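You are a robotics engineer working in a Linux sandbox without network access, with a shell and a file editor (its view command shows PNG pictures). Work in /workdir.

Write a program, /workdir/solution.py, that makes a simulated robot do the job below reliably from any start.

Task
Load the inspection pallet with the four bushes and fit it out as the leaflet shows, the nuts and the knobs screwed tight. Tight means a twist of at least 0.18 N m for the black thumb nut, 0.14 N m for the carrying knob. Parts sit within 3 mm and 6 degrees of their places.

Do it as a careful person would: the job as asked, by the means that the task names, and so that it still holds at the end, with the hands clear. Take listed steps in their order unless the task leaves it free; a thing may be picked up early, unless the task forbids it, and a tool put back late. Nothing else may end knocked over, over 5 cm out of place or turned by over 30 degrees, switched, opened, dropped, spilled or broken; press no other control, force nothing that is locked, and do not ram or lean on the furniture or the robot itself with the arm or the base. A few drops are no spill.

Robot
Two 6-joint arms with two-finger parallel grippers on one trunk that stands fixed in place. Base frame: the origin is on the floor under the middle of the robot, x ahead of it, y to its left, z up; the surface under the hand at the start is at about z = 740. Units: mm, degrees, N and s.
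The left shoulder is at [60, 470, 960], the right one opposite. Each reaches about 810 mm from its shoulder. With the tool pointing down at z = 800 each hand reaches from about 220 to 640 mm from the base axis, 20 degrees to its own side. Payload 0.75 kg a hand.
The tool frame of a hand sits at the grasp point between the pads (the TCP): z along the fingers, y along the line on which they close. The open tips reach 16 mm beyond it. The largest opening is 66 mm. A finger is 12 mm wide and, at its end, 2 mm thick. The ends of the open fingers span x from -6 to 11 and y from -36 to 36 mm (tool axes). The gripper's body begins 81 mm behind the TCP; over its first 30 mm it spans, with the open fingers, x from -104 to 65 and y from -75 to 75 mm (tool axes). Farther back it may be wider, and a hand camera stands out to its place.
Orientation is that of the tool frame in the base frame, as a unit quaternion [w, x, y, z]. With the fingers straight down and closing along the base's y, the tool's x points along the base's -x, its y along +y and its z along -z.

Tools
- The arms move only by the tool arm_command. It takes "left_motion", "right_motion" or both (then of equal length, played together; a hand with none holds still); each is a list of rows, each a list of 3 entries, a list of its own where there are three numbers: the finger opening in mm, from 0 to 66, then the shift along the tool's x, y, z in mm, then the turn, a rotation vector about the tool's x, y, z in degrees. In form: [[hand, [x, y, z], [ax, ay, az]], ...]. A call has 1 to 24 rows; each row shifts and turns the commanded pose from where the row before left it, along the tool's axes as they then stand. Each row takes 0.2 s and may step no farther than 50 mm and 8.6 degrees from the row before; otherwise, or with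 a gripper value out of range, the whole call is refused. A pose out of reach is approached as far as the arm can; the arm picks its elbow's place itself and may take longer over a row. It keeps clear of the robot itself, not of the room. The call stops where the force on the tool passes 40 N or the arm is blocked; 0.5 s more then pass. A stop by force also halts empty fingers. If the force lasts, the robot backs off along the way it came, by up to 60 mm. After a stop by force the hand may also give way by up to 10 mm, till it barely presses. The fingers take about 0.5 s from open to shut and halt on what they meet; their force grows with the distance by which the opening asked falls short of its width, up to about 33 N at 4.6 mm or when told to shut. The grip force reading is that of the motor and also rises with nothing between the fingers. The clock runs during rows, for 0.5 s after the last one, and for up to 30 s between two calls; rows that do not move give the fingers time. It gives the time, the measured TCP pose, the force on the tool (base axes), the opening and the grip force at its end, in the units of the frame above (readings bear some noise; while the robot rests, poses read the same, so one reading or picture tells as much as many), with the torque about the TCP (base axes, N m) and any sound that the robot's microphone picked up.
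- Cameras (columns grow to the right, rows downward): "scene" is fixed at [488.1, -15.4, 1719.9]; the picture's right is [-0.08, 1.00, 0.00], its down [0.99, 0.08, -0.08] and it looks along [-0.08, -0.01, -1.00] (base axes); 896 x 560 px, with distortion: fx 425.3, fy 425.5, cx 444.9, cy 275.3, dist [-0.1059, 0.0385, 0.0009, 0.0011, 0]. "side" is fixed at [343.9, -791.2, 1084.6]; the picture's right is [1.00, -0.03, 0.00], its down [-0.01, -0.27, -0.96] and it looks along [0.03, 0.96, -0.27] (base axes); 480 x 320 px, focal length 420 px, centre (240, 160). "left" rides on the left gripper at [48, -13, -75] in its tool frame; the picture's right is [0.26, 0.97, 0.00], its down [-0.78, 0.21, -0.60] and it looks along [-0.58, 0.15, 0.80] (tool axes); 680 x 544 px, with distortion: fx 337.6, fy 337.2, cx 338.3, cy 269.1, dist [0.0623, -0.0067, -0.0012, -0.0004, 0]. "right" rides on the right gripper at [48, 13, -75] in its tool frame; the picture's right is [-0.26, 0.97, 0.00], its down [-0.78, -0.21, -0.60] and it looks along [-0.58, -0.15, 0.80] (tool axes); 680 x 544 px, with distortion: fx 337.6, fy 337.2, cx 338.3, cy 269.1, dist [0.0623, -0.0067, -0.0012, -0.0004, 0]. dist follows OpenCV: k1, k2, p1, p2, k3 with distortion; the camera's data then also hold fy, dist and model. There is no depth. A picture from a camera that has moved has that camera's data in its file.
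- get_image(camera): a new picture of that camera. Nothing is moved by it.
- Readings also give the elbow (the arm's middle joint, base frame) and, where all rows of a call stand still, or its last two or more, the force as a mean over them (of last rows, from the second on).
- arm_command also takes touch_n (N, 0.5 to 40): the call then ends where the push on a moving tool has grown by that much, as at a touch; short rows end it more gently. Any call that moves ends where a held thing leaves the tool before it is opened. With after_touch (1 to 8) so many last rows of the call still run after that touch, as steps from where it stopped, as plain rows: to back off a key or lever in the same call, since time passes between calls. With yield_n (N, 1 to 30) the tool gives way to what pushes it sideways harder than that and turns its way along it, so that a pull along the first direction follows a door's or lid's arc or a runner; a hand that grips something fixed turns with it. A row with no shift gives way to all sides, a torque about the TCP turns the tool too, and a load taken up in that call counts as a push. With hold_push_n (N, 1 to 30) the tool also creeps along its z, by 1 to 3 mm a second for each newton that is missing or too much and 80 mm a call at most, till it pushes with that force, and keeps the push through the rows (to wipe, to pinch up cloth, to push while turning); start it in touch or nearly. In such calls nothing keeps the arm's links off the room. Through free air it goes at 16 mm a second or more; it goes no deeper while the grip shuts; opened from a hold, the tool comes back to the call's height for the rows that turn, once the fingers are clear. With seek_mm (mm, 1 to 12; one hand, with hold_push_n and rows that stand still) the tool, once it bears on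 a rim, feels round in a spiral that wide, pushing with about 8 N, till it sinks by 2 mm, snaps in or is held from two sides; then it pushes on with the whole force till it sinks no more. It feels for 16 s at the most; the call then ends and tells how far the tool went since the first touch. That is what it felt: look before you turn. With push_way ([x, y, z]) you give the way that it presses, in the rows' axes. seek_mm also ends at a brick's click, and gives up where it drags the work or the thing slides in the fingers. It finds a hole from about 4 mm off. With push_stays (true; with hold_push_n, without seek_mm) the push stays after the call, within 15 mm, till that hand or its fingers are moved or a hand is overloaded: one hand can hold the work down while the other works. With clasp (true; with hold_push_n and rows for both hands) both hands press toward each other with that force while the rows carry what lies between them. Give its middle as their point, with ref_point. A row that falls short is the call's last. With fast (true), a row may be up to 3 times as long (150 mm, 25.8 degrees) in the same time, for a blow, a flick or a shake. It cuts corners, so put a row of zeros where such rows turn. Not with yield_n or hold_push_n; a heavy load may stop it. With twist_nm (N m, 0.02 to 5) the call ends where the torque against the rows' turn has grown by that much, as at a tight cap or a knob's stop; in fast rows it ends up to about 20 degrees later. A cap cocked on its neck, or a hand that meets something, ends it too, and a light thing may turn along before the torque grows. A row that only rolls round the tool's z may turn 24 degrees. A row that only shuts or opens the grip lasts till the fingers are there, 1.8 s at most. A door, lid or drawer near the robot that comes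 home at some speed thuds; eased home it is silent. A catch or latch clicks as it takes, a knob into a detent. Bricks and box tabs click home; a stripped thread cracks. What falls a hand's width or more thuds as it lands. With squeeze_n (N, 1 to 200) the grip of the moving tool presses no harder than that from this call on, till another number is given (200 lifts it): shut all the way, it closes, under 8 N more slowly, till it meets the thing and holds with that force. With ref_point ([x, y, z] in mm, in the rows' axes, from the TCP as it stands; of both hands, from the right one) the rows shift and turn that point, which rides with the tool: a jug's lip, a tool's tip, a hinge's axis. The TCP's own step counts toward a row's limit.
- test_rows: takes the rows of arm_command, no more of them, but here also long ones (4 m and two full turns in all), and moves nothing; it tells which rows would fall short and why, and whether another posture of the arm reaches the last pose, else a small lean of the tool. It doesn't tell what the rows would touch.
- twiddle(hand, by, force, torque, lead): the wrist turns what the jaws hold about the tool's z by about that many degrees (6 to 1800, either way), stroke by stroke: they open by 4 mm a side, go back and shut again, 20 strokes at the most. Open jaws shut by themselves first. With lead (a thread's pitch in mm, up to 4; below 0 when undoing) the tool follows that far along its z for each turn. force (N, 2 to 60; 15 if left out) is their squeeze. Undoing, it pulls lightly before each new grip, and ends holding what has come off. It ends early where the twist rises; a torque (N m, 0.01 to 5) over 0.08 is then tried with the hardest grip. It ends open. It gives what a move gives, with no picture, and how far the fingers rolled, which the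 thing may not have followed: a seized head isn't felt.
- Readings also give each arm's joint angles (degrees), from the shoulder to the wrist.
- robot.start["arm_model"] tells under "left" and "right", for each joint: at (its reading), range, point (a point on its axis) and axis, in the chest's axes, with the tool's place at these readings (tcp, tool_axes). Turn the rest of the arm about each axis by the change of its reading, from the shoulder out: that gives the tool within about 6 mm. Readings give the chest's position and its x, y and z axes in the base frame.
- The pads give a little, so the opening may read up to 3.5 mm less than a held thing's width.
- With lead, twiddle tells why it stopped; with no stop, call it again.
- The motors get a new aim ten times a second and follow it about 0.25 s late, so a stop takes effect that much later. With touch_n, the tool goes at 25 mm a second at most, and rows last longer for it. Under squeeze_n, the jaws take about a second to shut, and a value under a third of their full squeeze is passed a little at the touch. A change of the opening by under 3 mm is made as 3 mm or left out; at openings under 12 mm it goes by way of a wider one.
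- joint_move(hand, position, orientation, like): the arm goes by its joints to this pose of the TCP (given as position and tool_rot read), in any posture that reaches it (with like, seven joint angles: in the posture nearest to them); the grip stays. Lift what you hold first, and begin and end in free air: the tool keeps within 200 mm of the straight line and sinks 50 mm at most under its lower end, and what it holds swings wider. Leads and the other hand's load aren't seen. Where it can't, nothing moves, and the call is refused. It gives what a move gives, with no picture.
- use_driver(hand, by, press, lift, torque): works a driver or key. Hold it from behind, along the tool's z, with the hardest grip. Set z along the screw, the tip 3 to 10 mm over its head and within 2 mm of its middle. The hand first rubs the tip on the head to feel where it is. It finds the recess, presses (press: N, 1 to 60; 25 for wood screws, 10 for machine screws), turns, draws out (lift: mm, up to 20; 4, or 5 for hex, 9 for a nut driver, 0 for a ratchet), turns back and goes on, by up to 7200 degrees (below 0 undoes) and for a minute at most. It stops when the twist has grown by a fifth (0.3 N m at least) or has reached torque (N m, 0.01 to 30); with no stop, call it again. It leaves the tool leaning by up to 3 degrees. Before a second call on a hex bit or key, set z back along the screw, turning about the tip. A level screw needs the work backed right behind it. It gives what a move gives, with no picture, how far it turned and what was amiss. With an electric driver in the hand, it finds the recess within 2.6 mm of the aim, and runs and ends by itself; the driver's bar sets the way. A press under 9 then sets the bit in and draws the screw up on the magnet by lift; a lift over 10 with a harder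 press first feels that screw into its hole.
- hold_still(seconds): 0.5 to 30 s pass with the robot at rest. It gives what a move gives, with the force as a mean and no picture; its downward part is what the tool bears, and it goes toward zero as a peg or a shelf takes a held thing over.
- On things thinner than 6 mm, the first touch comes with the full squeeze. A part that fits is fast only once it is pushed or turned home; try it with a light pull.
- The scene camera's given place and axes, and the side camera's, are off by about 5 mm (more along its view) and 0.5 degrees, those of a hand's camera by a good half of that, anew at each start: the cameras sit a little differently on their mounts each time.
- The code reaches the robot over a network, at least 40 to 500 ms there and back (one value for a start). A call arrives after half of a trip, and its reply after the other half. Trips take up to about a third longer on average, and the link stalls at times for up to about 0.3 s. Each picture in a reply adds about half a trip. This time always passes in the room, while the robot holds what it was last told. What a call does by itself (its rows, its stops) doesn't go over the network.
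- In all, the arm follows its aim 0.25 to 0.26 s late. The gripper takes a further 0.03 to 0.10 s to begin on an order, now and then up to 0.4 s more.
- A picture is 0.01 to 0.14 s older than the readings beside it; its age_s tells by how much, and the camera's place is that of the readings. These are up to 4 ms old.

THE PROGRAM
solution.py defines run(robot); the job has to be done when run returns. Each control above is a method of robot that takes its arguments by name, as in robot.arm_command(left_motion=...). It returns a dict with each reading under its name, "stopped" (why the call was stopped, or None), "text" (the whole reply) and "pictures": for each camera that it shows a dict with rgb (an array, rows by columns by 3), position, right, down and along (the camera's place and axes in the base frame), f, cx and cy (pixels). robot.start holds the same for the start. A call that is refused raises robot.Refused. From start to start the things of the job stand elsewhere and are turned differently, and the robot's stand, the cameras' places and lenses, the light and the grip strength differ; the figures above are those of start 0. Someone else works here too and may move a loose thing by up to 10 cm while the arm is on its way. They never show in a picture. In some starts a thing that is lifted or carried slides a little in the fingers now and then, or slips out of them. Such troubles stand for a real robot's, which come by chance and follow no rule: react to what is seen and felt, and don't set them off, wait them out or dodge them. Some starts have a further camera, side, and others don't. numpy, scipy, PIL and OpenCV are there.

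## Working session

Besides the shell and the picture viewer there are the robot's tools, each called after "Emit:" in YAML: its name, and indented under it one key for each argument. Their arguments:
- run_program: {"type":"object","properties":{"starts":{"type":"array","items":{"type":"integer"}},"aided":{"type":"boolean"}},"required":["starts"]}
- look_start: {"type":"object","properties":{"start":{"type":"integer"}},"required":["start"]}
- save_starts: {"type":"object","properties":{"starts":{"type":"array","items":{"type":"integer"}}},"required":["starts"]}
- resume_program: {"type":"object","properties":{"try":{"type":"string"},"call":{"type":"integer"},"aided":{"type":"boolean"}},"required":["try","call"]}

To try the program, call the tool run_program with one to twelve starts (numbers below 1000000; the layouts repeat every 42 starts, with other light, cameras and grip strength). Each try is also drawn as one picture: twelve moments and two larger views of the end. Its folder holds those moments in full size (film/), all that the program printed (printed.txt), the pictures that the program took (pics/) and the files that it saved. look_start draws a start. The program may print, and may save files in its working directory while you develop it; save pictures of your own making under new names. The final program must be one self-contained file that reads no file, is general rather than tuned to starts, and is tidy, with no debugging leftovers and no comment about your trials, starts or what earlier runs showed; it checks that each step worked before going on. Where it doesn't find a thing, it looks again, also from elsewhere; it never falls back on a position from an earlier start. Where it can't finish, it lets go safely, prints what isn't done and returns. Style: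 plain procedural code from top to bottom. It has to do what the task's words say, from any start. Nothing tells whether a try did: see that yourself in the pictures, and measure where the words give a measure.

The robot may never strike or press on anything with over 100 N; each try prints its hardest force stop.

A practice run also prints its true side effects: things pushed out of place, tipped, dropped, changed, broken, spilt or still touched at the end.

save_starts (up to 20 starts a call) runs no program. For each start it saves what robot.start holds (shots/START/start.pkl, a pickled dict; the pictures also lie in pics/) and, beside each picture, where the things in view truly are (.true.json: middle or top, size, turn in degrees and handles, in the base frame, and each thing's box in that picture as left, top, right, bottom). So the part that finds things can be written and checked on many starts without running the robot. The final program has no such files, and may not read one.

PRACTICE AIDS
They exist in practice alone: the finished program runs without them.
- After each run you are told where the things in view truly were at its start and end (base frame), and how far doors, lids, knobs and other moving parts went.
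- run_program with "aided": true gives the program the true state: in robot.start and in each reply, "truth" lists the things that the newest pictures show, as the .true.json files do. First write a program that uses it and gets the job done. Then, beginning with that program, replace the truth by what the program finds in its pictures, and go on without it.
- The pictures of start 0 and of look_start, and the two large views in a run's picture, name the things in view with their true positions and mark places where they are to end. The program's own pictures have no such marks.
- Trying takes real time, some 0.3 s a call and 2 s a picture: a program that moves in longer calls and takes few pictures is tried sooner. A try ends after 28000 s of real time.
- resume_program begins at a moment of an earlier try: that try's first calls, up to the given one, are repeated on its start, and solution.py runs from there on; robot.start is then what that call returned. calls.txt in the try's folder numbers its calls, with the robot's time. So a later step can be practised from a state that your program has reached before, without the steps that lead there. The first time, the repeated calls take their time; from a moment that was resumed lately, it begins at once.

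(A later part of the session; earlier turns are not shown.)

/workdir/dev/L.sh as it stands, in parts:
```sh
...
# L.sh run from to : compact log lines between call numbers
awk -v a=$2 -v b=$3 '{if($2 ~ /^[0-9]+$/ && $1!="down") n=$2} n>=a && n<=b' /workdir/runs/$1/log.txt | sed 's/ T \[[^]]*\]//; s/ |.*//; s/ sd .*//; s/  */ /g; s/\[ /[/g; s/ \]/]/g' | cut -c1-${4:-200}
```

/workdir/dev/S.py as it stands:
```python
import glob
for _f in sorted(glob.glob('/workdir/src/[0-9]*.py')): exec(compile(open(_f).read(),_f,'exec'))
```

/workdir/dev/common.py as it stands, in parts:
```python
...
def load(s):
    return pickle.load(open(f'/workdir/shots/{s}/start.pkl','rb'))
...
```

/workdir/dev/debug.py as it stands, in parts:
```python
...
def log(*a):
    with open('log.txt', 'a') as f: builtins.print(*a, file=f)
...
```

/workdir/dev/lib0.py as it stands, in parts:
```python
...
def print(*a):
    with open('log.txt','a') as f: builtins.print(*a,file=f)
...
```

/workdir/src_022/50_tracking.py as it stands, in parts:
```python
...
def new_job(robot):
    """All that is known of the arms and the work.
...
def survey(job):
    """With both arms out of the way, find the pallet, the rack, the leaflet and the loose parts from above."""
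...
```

```bash
cd /workdir; for s in 2 35 14; do grep -h 'S  up\|S  re ' runs/023_start$s/log.txt | sed 's/  */ /g' | head -8 | cut -c1-100; done; cat dev/t_plan.py; cat dev/P.sh; ls dev shots | tr '\n' ' '
```

```text
S up [-1.58 3.37 -2.77] [-0.42 -0.88 1.06 0.07 -0.82 -1.34]
S re [ 0.39 4.94 -0.88] [-0.41 -0.89 1.46 0.07 -0.73 -1.04] False
S up [ -2.29 -1.54 -10.25] [-0.06 -1.14 0.01 0.09 -0.08 -2.15]
S re [-1.69 -0.82 -8.27] [-0.05 -0.98 0.1 -0. -0.07 -0.35] False
S up [ -2.68 -2.99 -11.21] [-0.04 -1.04 -0.36 0.27 0.07 -1.55]
S re [-1.9 -2.06 -9.33] [-0.03 -0.94 -0.18 0.17 0.05 -0.25] False
S up [-2.95 -2.39 -9.31] [-0.08 -0.95 -0.15 0.2 -0.25 -1.39]
S re [-2.46 -1.67 -8.62] [-0.11 -0.91 -0.09 0.19 -0.15 -0.09] False
S up [1.75 1. 0.86] [-0.07 -0.28 0.68 0.26 -0.37 -0.96]
S re [1.54 0.67 0.97] [-0.06 -0.27 0.68 0.26 -0.47 -0.76] False
S up [-3.49 -1.56 -7.02] [ 0.03 -0.5 -0.57 -0.29 0.13 -1.18]
S re [-0.91 -0.96 -3.46] [ 0.03 -0.37 -0.06 0.01 -0.07 -0.48] False
S up [-3.56 -2.7 -8.69] [-0.07 -0.81 -0.36 0.2 -0.24 -1.67]
S re [-2.11 -1.87 -5.47] [-0.05 -0.51 -0.24 0.2 -0.13 -0.17] False
S up [-3.01 -1.54 -6.56] [-0.07 -0.6 -0.29 0.03 -0.15 -1.14]
S re [-1.94 -0.74 -4.09] [-0.07 -0.55 0.13 0.03 -0.46 -0.34] False
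S up [ 1.13 1.34 -1.3 ] [ 0.02 -0.12 -0.04 -0.52 0.12 -1.43]
S re [ 1.63 0.98 -0.21] [ 0.01 -0.1 0.15 -0.52 0. -0.53] False
S up [-0.5 0.9 -3.67] [ 0.01 -0.37 -0.06 -0.12 0.01 -0.6 ]
S re [-0.6 0.68 -3.17] [ 0.03 -0.34 -0.01 -0.12 -0.05 -0.3 ] False
S up [-1.74 4.98 -7.97] [-0.29 -0.58 -0.64 -0.14 0.2 -1.51]
S re [-1.55 4.97 -7.57] [-0.3 -0.59 -0.55 -0.14 0.09 -1.11] False
S up [-3.79 2.97 -7.85] [-0. -0.65 -0.49 -0.01 -0.12 -2.09]
S re [-2.98 1.92 -6.99] [-0.02 -0.62 -0.36 0.12 -0.01 -0.49] False
import sys,time; sys.path.insert(0,'/workdir/dev')
exec(open('/workdir/dev/S.py').read())
from common import load,truth
KN={'blue mandrel':('mandrel',760),'turned bush':('bush',740),'datum ball':('ball',760),'bridge clamp':('clamp',740),'black thumb nut':('nut',740),'carrying knob':('knob',740)}
park=lambda a:None
def mk(s):
    class R:
        start=load(s)
        def get_image(self,camera): return self.start
    job=new_job(R())
    job["open"] = [{"kind": kind, "place": upright(x, y, part["level"], 90),'entry':part['entry']} for kind, part in PARTS.items() for x, y in part["seats"]]
    try: survey(job)
    except Trouble as e: print(s,e); return
    job['boards']=[b for b in job['boards'] if b[0][0,3]>430 and abs(heading(b[0][:,0]))<35]
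    T=truth(s); job['errors'][18:]=*T[0]['centre'][:2],T[0]['yaw']
    for cam in ('scene','left','right'):
      for t in truth(s,cam):
        if t['name'] in KN:
            k,z=KN[t['name']]
            if not any(p['kind']==k and norm(p['pose'][:2,3]-t['centre'][:2])<20 for p in job['loose']): job['loose'].append({'kind':k,'pose':upright(*t['centre'][:2],z,t['yaw'])})
    return job
if __name__=='__main__':
  for s in map(int,sys.argv[1:]):
    job=mk(s); out=[]; t0=time.time()
    if job is None: continue
    while job['open']:
        kind=job['open'][0]['kind']
        try: p=plan_part(job,kind)
        except Trouble as e: out.append(kind[:2]+(':NONE' if 'reach' in str(e) else ':-')); job['fitted'].append(job['open'].pop(0)); continue
        job['loose']=[q for q in job['loose'] if q is not p['part']]
        w='%s%s%d/%d'%(kind[:2],p['arm']['name'][0].upper(),p['cost'],p['lean'])+('^' if p['width']==13 else '')
        seat=p.get('then',p['seat']); arm=p['arm']
        if 'then' in p: w+='RELAY'; arm=[a for a in job['arms'] if a is not arm][0]
        if kind in THREADS:
            try: l,a,b=plan_strokes(job,arm,seat,LEANS); w+='(%d:%d)'%(l,a-b)
            except Trouble: w+='(NO)'
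        job['fitted'].append(seat); job['open']=[q for q in job['open'] if q is not seat]
        if p['cost']>50 or 'NO' in w or '^' in w or ('(' in w and a-b<95): out.append(w)
    print(s,' '.join(out),'%.0fs'%(time.time()-t0),flush=True)
(python3 dev/t_plan.py $(seq 0 19) > /tmp/p3.txt 2>&1 & python3 dev/t_plan.py $(seq 20 39) > /tmp/p4.txt 2>&1; wait); cat /tmp/p3.txt /tmp/p4.txt | sed 's/ [a-z][a-z]:-//g; s/ [0-9]*s$//' | grep ' [a-z]'
dev: L.sh N.sh P.sh S.py a.py common.py debug.py e_nut.py e_nut2.py e_nut3.py e_plant.py ed.py fing.py geo0.py geo1.py kin.py lib0.py mont.py palviews.pkl sc0.py shape.py t_fing.py t_fit.py t_k.py t_mv.py t_mv2.py t_mv3.py t_pal.py t_plan.py t_q.py t_scene.py t_why.py tw.py vis0.py x_torque.py  shots: 0 1 10 11 12 13 14 15 16 17 18 19 2 20 21 22 23 24 25 26 27 28 29 3 30 31 32 33 34 35 36 37 38 39 4 5 6 7 8 9 
```

```bash
cd /workdir; grep -h 'S  at\|S  up\|S  re \|S tight' runs/023_start35/log.txt | sed 's/  */ /g; s/stopped in row.*one/STOP/; s/ tw .*//; s/S at \[[^]]*\] \[[^]]*\]/droop/' | head -42 | tr '\n' ';' | sed 's/S tight/\n/g' | cut -c1-230; echo; grep -h '   !' runs/024_start13/log.txt | head -3 | cut -c1-250; grep -n joint_move runs/024_start13/calls.txt
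```

```text
 127 0.15 None 2122;droop [ 0.1 0.44 -0.48 -0.26 0.51 0.26];
 133 0.15 STOP 2156;droop [ 0.13 0.47 -0.53 -0.24 0.64 0.2 ];S up [1.75 1. 0.86] [-0.07 -0.28 0.68 0.26 -0.37 -0.96];S re [1.54 0.67 0.97] [-0.06 -0.27 0.68 0.26 -0.47 -0.76] False;
 145 0.15 STOP 2161;droop [ 0.06 0.76 0.14 -0.11 0.17 0.03];S up [-3.49 -1.56 -7.02] [ 0.03 -0.5 -0.57 -0.29 0.13 -1.18];S re [-0.91 -0.96 -3.46] [ 0.03 -0.37 -0.06 0.01 -0.07 -0.48] False;
 153 0.2 STOP 2189;droop [ 0.06 0.81 0.28 -0.12 0.18 0.04];S up [-3.56 -2.7 -8.69] [-0.07 -0.81 -0.36 0.2 -0.24 -1.67];S re [-2.11 -1.87 -5.47] [-0.05 -0.51 -0.24 0.2 -0.13 -0.17] False;
 160 0.2 STOP 2203;droop [ 0.07 0.95 0.17 -0.09 0.25 0.02];S up [-3.01 -1.54 -6.56] [-0.07 -0.6 -0.29 0.03 -0.15 -1.14];S re [-1.94 -0.74 -4.09] [-0.07 -0.55 0.13 0.03 -0.46 -0.34] False;
 169 0.25 None 2261;droop [ 0.05 1.02 0.37 -0.07 0.1 -0.01];
 176 0.25 STOP 2292;droop [-0.01 1.1 0.35 -0.03 0.14 -0.04];S up [-3.84 -2.99 -6.51] [ 0.01 -0.52 -0.41 0. -0.42 -0.39];S re [-2.79 -1.43 -4.77] [-0.02 -0.5 -0.1 -0.11 -0.42 -0.19] False;
 184 0.3 None 2351;droop [-0.02 1.14 0.26 -0.05 0.22 -0.01];
 190 0.35 None 2409;droop [ 0.04 1.21 0.17 -0.05 0.29 0.06];
 199 0.4 None 2467;droop [ 0.02 1.25 0.37 -0.05 0.12 0.03];
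 205 0.5 None 2526;droop [ 0.07 1.29 0.22 -0.05 0.23 0.07];
 211 0.6 None 2585;droop [ 0.07 1.29 0.19 -0. 0.3 0.07];
 323 0.15 None 2121;droop [-0.01 1.18 -0. -0.04 0.23 -0.05];
 331 0.15 STOP 2167;droop [ 0. 1.2 -0.07 0.01 0.29 -0.09];S up [-3.09 -2.05 -8.48] [-0.06 -0.87 -0.12 -0.01 -0.31 -0.23];S re [-2.04 -1.38 -6.54] [-0.03 -0.69 -0.07 -0.04 -0.16 -0.23] False;
 340 0.15 STOP 2172;droop [-0.02 1.22 0.18 -0. 0.23 -0.11];

   ! 343 arm_command stopped in row 2 (right hand): the held thing left the tool; the commanded pose is now the measured one ['stopped in row 2 (right hand): the held thing left the tool; the commanded pose is now the measured one']
   ! 702 twiddle the grip shut on nothing ['fingers rolled: 77.0', 'strokes: 2', 'stopped: the grip shut on nothing']
346:346 614.2 s joint_move
704:704 1277.0 s joint_move
```

```bash
cd /workdir; for s in 35 2; do grep -h 'S  at\|S  op\|S tight' runs/023_start$s/log.txt | sed 's/  */ /g; s/stopped in row.*one/STOP/; s/ tw .*F/ F/; s/ T .*//; s/S at \[[^]]*\] \(\[[^]]*\]\).*/at \1/; s/S op \[[^]]*\]/op/' | tr '\n' ';' | sed 's/S tight/\n/g' | tail -13 | head -9 | cut -c1-150; done; for s in 2 14; do grep -h '^  go' runs/023_start$s/log.txt | tail -4 | sed 's/.*| //'; done
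```

```text
 211 0.6 None 2585 F [-5.2 -2.2 0. ];at [ 454.3 -169.9 824.8];op [ 455.5 -171.5 824.8];
 323 0.15 None 2121 F [-5.7 -5.3 1.2];at [ 445.1 -113. 809.1];op [ 445.3 -113.1 809.2];
 331 0.15 STOP 2167 F [-0.7 -1.5 0.1];at [ 446.1 -112. 808.6];op [ 445.3 -112.4 808.5];
 340 0.15 STOP 2172 F [-0.9 -0.1 0.2];at [ 443.1 -112.3 806.3];op [ 443.4 -112.4 806.3];
 350 0.2 STOP 2179 F [-2.1 -1.5 0. ];at [ 443.3 -111.4 808.1];op [ 443.5 -111. 808.2];
 358 0.2 STOP 2182 F [-2.5 -2. 0.3];at [ 442.8 -112.4 807.2];op [ 443.5 -111.4 806.9];
 367 0.25 STOP 2189 F [-0.3 -1.5 -0.2];at [ 442.7 -112.1 806.8];op [ 442. -112.6 806.9];
 375 0.3 STOP 2198 F [-0.6 -0.8 0.9];at [ 442.8 -111.4 807.5];op [ 442.3 -112. 807.5];
 383 0.35 STOP 2209 F [ 0.3 -0.3 0.2];at [ 443. -111.4 807.6];op [ 442.3 -111.9 807.4];
 203 0.6 None 2830 F [-2.5 -1.3 2.5];at [ 452.7 -186.8 823. ];op [ 452.7 -186.8 822.9];
 334 0.15 None 2122 F [-5.4 -5.5 3.7];at [ 448.5 -128.2 808. ];op [ 450.4 -127.4 808. ];
 340 0.15 STOP 2172 F [1.9 1.3 2.3];at [ 448.2 -127.9 807.8];op [ 448.2 -127.9 807.7];
 354 0.15 STOP 2176 F [ 1.1 0.8 -0.5];at [ 445.1 -128.1 805.7];op [ 445.2 -128.1 805.6];
 363 0.2 STOP 2179 F [1.9 0.2 0.9];at [ 445.7 -126.8 808. ];op [ 445.7 -126.7 807.9];
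 372 0.2 STOP 2183 F [1.2 0.6 0.3];at [ 446. -126.5 807.9];op [ 445.6 -126.1 808. ];
 381 0.25 STOP 2185 F [0.4 1.2 0.2];at [ 445.9 -126.5 807.3];op [ 445.7 -125.7 807.3];
 390 0.3 STOP 2188 F [0.1 1.5 1.7];at [ 445.5 -127.6 806.4];op [ 445.6 -127.5 806.3];
 399 0.35 None 2246 F [-2.8 -2.3 0.8];at [ 449.8 -128.1 807.9];op [ 448.9 -127.3 807.8];
[ 0.11  1.3   0.3  -0.06  0.1  -0.01] 0.96 [ 41.  42.  74.   3.  63. -29.] 1
[ 0.13  1.29  0.38 -0.06  0.12 -0.01] 0.96 [ 41.  42.  75.   3.  62. -29.] 1
[ 0.12  1.29  0.43 -0.11  0.05  0.05] 0.96 [ 41.  42.  75.   3.  62. -29.] 1
[ 0.08  1.21  0.5  -0.07  0.01  0.04] 0.92 [40. 35. 67.  2. 77. 32.] 7
[0.1  1.24 0.21 0.03 0.19 0.02] 0.81 [-36.  37.  84.  -1.  57. -31.] 9
[0.11 1.24 0.11 0.01 0.29 0.05] 0.81 [-36.  37.  85.  -1.  57. -31.] 1
[0.11 1.24 0.08 0.01 0.34 0.07] 0.81 [-36.  37.  85.  -1.  56. -31.] 1
[0.11 1.29 0.12 0.02 0.28 0.18] 0.83 [-37.  29.  78.  -2.  71.  30.] 7
```

```bash
cd /workdir; for d in runs/0*; do n=$(grep -c '^SPLAN\|^PLAN' $d/log.txt 2>/dev/null); l=$(grep -n 'left the tool' $d/log.txt 2>/dev/null | grep '   !' | cut -d: -f1); o=""; for k in $l; do o="$o drop@pick$(head -$k $d/log.txt | grep -c '^SPLAN\|^PLAN')/$(head -$k $d/log.txt | grep '^SPLAN\|^PLAN' | tail -1 | cut -d' ' -f3)/call$(sed -n ${k}p $d/log.txt | awk '{print $2}')"; done; [ -n "$n" ] && [ "$n" -gt 0 ] && echo -n "${d#runs/}:$n$o; "; done; echo; grep -h '^END' runs/021*/log.txt runs/024*/log.txt | tr '\n' ' '
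```

```text
007_start2:4; 007_start25:1; 007_start37:1; 010_start2:10; 010_start25:10; 010_start37:5; 011_start2:4; 020_start13:7; 020_start14:7; 020_start25:7; 020_start35:4; 020_start44:6; 021_start1:134 drop@pick11/nut/call573; 021_start13:19 drop@pick15/knob/call1040; 021_start14:48 drop@pick11/nut/call397 drop@pick12/nut/call455 drop@pick13/knob/call523; 021_start17:12 drop@pick12/nut/call459; 021_start2:16 drop@pick8/bush/call279 drop@pick12/nut/call419 drop@pick13/nut/call540; 021_start35:17 drop@pick13/knob/call709; 021_start37:18 drop@pick12/nut/call480; 021_start6:18 drop@pick12/nut/call587; 022_start13:3; 022_start2:3; 022_start35:3; 022_start37:3; 022_start6:4; 023_start14:2; 023_start2:2; 023_start35:2; 024_start13:6 drop@pick6/nut/call343; 024_start14:6 drop@pick6/nut/call443 drop@pick6/nut/call458; 024_start2:6 drop@pick6/nut/call389 drop@pick6/nut/call707; 
END 7977 sim 10578 real 20106 END 1069 sim 2113 real 4186 END 1874 sim 3232 real 5602 END 464 sim 794 real 1283 END 577 sim 890 real 1757 END 985 sim 1813 real 4109 END 745 sim 1319 real 2262 END 1411 sim 2704 real 6212 END 742 sim 1353 real 2192 END 776 sim 1493 real 2595 END 801 sim 1497 real 2850 
```

```bash
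cd /workdir; cat > dev/done.py <<'E'
import sys,re,glob,numpy as np,collections
R=collections.defaultdict(list)
for pat in sys.argv[1:]:
  for f in glob.glob(f'/workdir/runs/{pat}*/log.txt'):
    for l in list(l for l in open(f) if l.startswith('S done'))[:22]:
        w=l.split(); v=[np.array(x.split(),float) for x in re.findall(r'\[(.*?)\]',l)]
        R[w[3]].append((w[4]=='True',v[0],v[1] if len(v)>1 else None,f.split('/')[-2],w[2]))
for k,v in R.items():
    ok=np.array([e[1] for e in v if e[0]])
    print(k,len(v),'unseen',[(e[3],e[4]) for e in v if not e[0]],'xy max %.1f'%np.hypot(ok[:,0],ok[:,1]).max(),'z',np.percentile(ok[:,2],[0,10,50,90,100]).round(1))
E
python3 dev/done.py 021 022 023 024; ls runs/021_start1/pics | grep scene | head; grep -n 'SURVEY\|TROUB' runs/021_start1/log.txt | cut -c1-100 | head -5
```

```text
mandrel 38 unseen [('021_start37', '51'), ('021_start37', '90'), ('021_start37', '120'), ('021_start37', '157'), ('021_start35', '48'), ('021_start35', '86'), ('021_start35', '113'), ('021_start35', '154'), ('021_start14', '57'), ('021_start14', '89'), ('021_start14', '120'), ('021_start14', '157'), ('021_start17', '60'), ('021_start17', '98'), ('021_start17', '142'), ('021_start17', '201'), ('021_start6', '68'), ('021_start6', '120'), ('021_start6', '154'), ('021_start6', '194'), ('021_start1', '61'), ('021_start1', '97'), ('021_start1', '168'), ('021_start1', '202'), ('021_start2', '67'), ('021_start2', '105'), ('021_start2', '137'), ('021_start2', '173'), ('021_start13', '49'), ('021_start13', '79'), ('021_start13', '139'), ('021_start13', '166')] xy max 0.7 z [0.  0.1 0.2 0.4 0.4]
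bush 39 unseen [('021_start37', '186'), ('021_start37', '220'), ('021_start37', '256'), ('021_start37', '286'), ('021_start37', '323'), ('021_start35', '183'), ('021_start35', '214'), ('021_start35', '247'), ('021_start35', '275'), ('021_start14', '188'), ('021_start14', '222'), ('021_start14', '257'), ('021_start14', '289'), ('021_start17', '239'), ('021_start17', '276'), ('021_start17', '310'), ('021_start17', '370'), ('021_start6', '225'), ('021_start6', '261'), ('021_start6', '294'), ('021_start6', '328'), ('021_start1', '237'), ('021_start1', '267'), ('021_start1', '300'), ('021_start1', '341'), ('021_start2', '206'), ('021_start2', '236'), ('021_start2', '270'), ('021_start2', '315'), ('021_start13', '196'), ('021_start13', '232'), ('021_start13', '272'), ('021_start13', '312')] xy max 1.3 z [-0.6 -0.4 -0.   0.1  0.2]
clamp 20 unseen [('021_start37', '380'), ('021_start37', '421'), ('021_start35', '320'), ('021_start35', '360'), ('021_start14', '338'), ('021_start14', '371'), ('021_start17', '407'), ('021_start17', '442'), ('021_start6', '368'), ('021_start6', '398'), ('021_start6', '446'), ('021_start1', '373'), ('021_start1', '406'), ('021_start2', '349'), ('021_start2', '390'), ('021_start13', '375'), ('021_start13', '408')] xy max 0.8 z [0.4 0.4 0.6 0.6 0.6]
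knob 16 unseen [('021_start37', '716'), ('021_start35', '868'), ('021_start14', '696'), ('021_start6', '963'), ('021_start6', '1305'), ('021_start1', '969'), ('021_start1', '1134'), ('021_start13', '824')] xy max 1.2 z [7.  7.1 7.4 7.6 7.7]
nut 22 unseen [('021_start35', '515'), ('021_start35', '631'), ('021_start6', '811'), ('021_start1', '800'), ('021_start13', '563'), ('021_start13', '674'), ('024_start13', '236')] xy max 1.7 z [4.1 4.4 5.5 6.2 6.3]
000_scene.json
000_scene.png
006_scene.json
006_scene.png
055_scene.json
055_scene.png
634_scene.json
634_scene.png
7657_scene.json
7657_scene.png
5:SURVEY 4 [489.69 -10.34 -84.  ] [('mandrel', [438.0, -208.0], 0.2), ('mandrel', [384.0, -208.0], 0
50:S TROUBLE 38 the mandrel is not seen in the fingers
53:SURVEY 42 [489.69 -10.34 -84.  ] [('mandrel', [438.0, -208.0], 0.1), ('mandrel', [384.0, -263.0],
844:S TROUBLE 573 the right arm was stopped: stopped in row 1 (right hand): the held thing left the 
848:SURVEY 578 [484.86 -15.24 -87.  ] [('nut', [310.0, -101.0], 0.1), ('knob', [266.0, 59.0], 0.1), Traceback (most recent call last):
  File "/workdir/dev/done.py", line 10, in <module>
    print(k,len(v),'unseen',[(e[3],e[4]) for e in v if not e[0]],'xy max %.1f'%np.hypot(ok[:,0],ok[:,1]).max(),'z',np.percentile(ok[:,2],[0,10,50,90,100]).round(1))
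                                                                                        ~~^^^^^
IndexError: too many indices for array: array is 1-dimensional, but 2 were indexed
```

```bash
cd /workdir; grep -h -B1 '^S done' runs/021*/log.txt | grep '  part' | awk '{print $2,$3}' | sort | uniq -c; grep -h '^S done.*ball' runs/021*/log.txt | head -3 | cut -c1-150; python3 - <<'E'
import cv2,numpy as np
a=cv2.imread('/workdir/runs/021_start1/pics/006_scene.png');b=cv2.imread('/workdir/runs/021_start1/pics/634_scene.png')
m=np.vstack([x[200:400,250:680] for x in (a,b)]);cv2.imwrite('/workdir/v/m.png',cv2.resize(m,None,fx=3,fy=3,interpolation=cv2.INTER_CUBIC))
E
```

```text
      1 ball False
    157 ball True
     33 bush True
     17 clamp True
      2 knob False
      6 knob True
     32 mandrel True
      4 nut False
      2 nut True
S done 1278 ball [ 0.35  0.05 -0.08] TRUE [0.  0.2 0. ] yaw -96 tilt 0 pal 448 2 -84
S done 1317 ball [ 0.29  0.63 -0.22] TRUE [-1.   0.3  0. ] yaw -97 tilt 0 pal 448 2 -84
S done 1378 ball [ 1.94  1.18 -1.09] TRUE [0.  0.2 0. ] yaw -98 tilt 0 pal 448 2 -84
```

View /workdir/v/m.png

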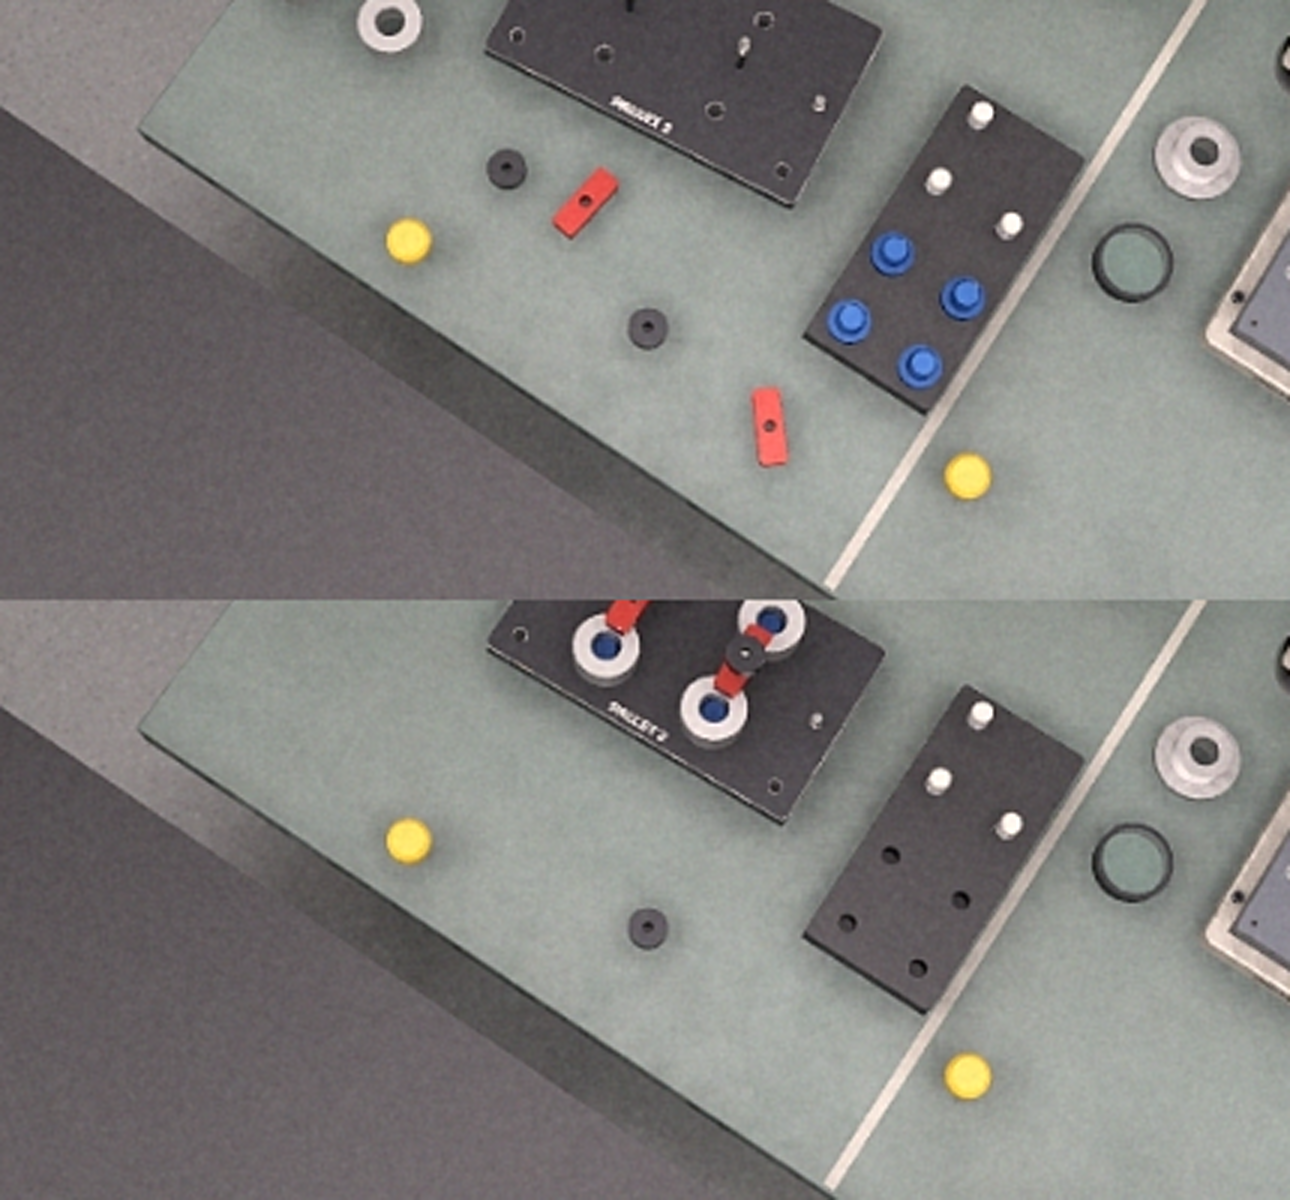

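```bash
cd /workdir; python3 - <<'E'
import pickle
s=pickle.load(open('shots/0/start.pkl','rb'))
print([(j['range']) for j in s['arm_model']['right']['joints']] if 'joints' in s['arm_model']['right'] else s['arm_model']['right'].keys())
E
cat dev/t_scene.py dev/S.py; grep -h SPLAN runs/024_start13/log.txt | tail -1
```

```text
dict_keys(['at', 'range', 'point', 'axis', 'slides', 'tcp', 'tool_axes'])
from t_fing import *
from common import truth
ims=[]
for s in map(int,sys.argv[1:]):
    p=load(s)['pictures']['scene'];v=view_of(p);t=time.time();pl=colour_plan(v);T=truth(s)
    top=bench_top(pl);pal,sc=find_slab(v,pl,(236,140),pl['dark']&top);rack,s2=find_slab(v,pl,(200,92),(pl['dark']+2.*pl['blue'])*(top&~slab_mask(pal,(236,140))))
    B=find_boards(pl);bar=np.any([outline_mask(b) for b in B]+[~morph(top,cv2.MORPH_DILATE,20)],0);F=find_parts(v,pl,bar)
    im=sample(v['rgb'],project(v,GRID)).astype(np.uint8);im[pl['bench']]=im[pl['bench']]*[.6,1,.6]
    for b in B:cv2.polylines(im,[b],True,(255,0,255))
    for q,z in((pal,(236,140)),(rack,(200,92))):im[cv2.Canny(slab_mask(q,z).astype(np.uint8)*255,9,99)>0]=(255,255,0)
    im=np.ascontiguousarray(im[::-1,::-1])
    for f in F:
        c=(np.array(im.shape[1::-1])-1-cells_of(f['pose'][:3,3])).astype(int);cv2.putText(im,f['kind'][:2]+'%d'%f['sides'][0],tuple((c+[8,4]).tolist()),0,.42,(255,40,40),1)
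    cv2.putText(im,str(s),(65,68),0,0.6,(255,255,0),2);ims.append(im[50:,60:660])
    print(s,(pal[:2,3]-T[0]['centre'][:2]).round(),round(wrapped(heading(pal[:,0])-T[0]['yaw'],180),1),round(sc,2),round(s2,2),round(time.time()-t,2))
save('m.png',tile(ims,3))
import glob
for _f in sorted(glob.glob('/workdir/src/[0-9]*.py')): exec(compile(open(_f).read(),_f,'exec'))
SPLAN 198 nut  26 right cost 24 lean 16 take -72 put 65 [ 411. -420.  740.] -> [-42.   0.  40.] 0.2s
```

```bash
cd /workdir; python3 - <<'E'
import pickle
s=pickle.load(open('shots/0/start.pkl','rb'))
print(s['arm_model']['right']['range'], s['arm_model']['right']['at'])
E
cat > dev/t_survey.py <<'E'
import sys,time; sys.path.insert(0,'/workdir/dev')
exec(open('/workdir/dev/S.py').read())
from common import load,truth
import pickle
park=lambda a:None
out={}
for s in range(40):
    class R:
        start=load(s)
        def get_image(self,camera): return self.start
    job=new_job(R())
    job.setdefault("open",[])
    try: survey(job)
    except Exception as e: print(s,repr(e)); continue
    out[s]=[(p['kind'],p['pose'][:3,3],p['doubt']) for p in job['loose']]
pickle.dump(out,open(sys.argv[1],'wb'))
E
python3 dev/t_survey.py /tmp/sv_old.pkl; ls runs/*/pics/*scene.png | grep -v '/000_' | wc -l;  ls runs/02*/pics/*scene.png | grep -v '/000_' | tr '\n' ' ' | sed 's/runs.//g; s/.pics//g; s/_scene.png//g'; cat dev/common.py | head -40
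```

```text
[[-175.0, 175.0], [-104.0, 70.0], [0.0, 0.0], [2.0, 178.0], [-175.0, 175.0], [-105.0, 126.0], [-175.0, 175.0]] [53.54, 24.01, 0.0, 71.34, -0.01, 85.71, 53.24]
115
020_start13/005 020_start13/233 020_start13/494 020_start13/501 020_start13/509 020_start13/517 020_start13/525 020_start14/007 020_start14/050 020_start14/060 020_start14/072 020_start14/085 020_start14/096 020_start14/354 020_start25/007 020_start25/241 020_start25/249 020_start25/257 020_start25/264 020_start25/271 020_start25/279 020_start35/007 020_start35/457 020_start35/468 020_start35/481 020_start35/492 020_start35/503 020_start35/514 020_start44/007 020_start44/059 020_start44/073 020_start44/088 020_start44/103 020_start44/117 020_start44/131 020_start6/007 021_start1/006 021_start1/055 021_start1/634 021_start1/7657 021_start1/7802 021_start1/7944 021_start1/8078 021_start13/006 021_start13/1113 021_start13/1119 021_start13/1125 021_start13/1131 021_start13/1137 021_start13/896 021_start14/005 021_start14/1866 021_start14/1950 021_start14/451 021_start14/512 021_start14/583 021_start14/761 021_start17/005 021_start17/046 021_start17/247 021_start17/374 021_start17/381 021_start17/388 021_start17/512 021_start2/006 021_start2/326 021_start2/473 021_start2/597 021_start2/620 021_start2/625 021_start2/630 021_start35/006 021_start35/775 021_start35/938 021_start37/006 021_start37/536 021_start37/607 021_start37/783 021_start37/790 021_start37/797 021_start37/804 021_start6/007 021_start6/062 021_start6/1163 021_start6/127 021_start6/524 021_start6/649 022_start13/006 022_start2/006 022_start35/006 022_start37/006 022_start6/007 022_start6/159 023_start14/005 023_start2/006 023_start35/006 024_start13/006 024_start13/295 024_start13/396 024_start14/005 024_start2/006 024_start2/649 import pickle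, json, numpy as np, cv2
def load(s):
    return pickle.load(open(f'/workdir/shots/{s}/start.pkl','rb'))
def truth(s,cam='scene'):
    return json.load(open(f'/workdir/shots/{s}/pics/000_{cam}.true.json'))['things']
def proj(p,P):
    P=np.asarray(P,float)
    R=np.array([p['right'],p['down'],p['along']])
    q=(P-np.array(p['position']))@R.T
    x=q[...,0]/q[...,2];y=q[...,1]/q[...,2]
    if 'dist' in p:
        k1,k2,p1,p2,k3=p['dist']
        r=x*x+y*y
        g=1+k1*r+k2*r*r+k3*r**3
        x,y=x*g+2*p1*x*y+p2*(r+2*x*x),y*g+p1*(r+2*y*y)+2*p2*x*y
    return np.stack([p['f']*x+p['cx'],p.get('fy',p['f'])*y+p['cy']],-1)
def ortho(p,x0,x1,y0,y1,z,s=1.0):
    xs=np.arange(x1,x0,-1/s);ys=np.arange(y1,y0,-1/s)
    X,Y=np.meshgrid(xs,ys,indexing='ij')
    uv=proj(p,np.stack([X,Y,np.full_like(X,z)],-1)).astype(np.float32)
    return cv2.remap(p['rgb'],uv[...,0],uv[...,1],cv2.INTER_CUBIC)
def save(n,im): cv2.imwrite('/workdir/v/'+n,np.ascontiguousarray(im[...,::-1]) if im.ndim==3 else im)
def tile(ims,n):
    while len(ims)%n: ims=ims+[np.zeros_like(ims[0])]
    return np.vstack([np.hstack(ims[i:i+n]) for i in range(0,len(ims),n)])
def plot(series,title='',w=560,h=260):
    im=np.full((h,w,3),255,np.uint8);a=np.concatenate(series);lo,hi=a.min()-.02,a.max()+.02
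    st=10**np.floor(np.log10((hi-lo)/1.5));st*=(hi-lo)/st>9 and 5 or 1
    Y=lambda v:(h-8-(np.asarray(v)-lo)/(hi-lo)*(h-28))
    for g in np.arange(np.ceil(lo/st)*st,hi,st):cv2.line(im,(35,int(Y(g))),(w,int(Y(g))),(220,220,220));cv2.putText(im,'%.2g'%round(g,6),(0,int(Y(g))+4),0,.38,(0,0,0))
    for s,c in zip(series,[(0,0,255),(255,0,0),(0,150,0),(0,0,0),(200,0,200)]):
        P=np.stack([np.linspace(38,w-5,len(s)),Y(s)],1).astype(np.int32);cv2.polylines(im,[P],False,c,1,cv2.LINE_AA)
        for p in P:cv2.circle(im,tuple(p.tolist()),2,c,-1)
    cv2.putText(im,title,(45,14),0,.5,(0,0,0));return im

def plot(n,Y,lim,tag='',w=760,h=200):
    import numpy as np,cv2
    im=np.full((h,w,3),255,np.uint8);n=np.array(n,float);X=((n-n.min())/(np.ptp(n)+1e-9)*(w-10)+5).astype(int)
    for g in (-.5,0,.5): cv2.line(im,(0,int(h/2-g*h/2)),(w,int(h/2-g*h/2)),(200,200,200))
    for c,y in zip([(0,0,220),(0,150,0),(220,0,0),(0,160,200),(160,0,160),(0,0,0)],np.array(Y).T):
```

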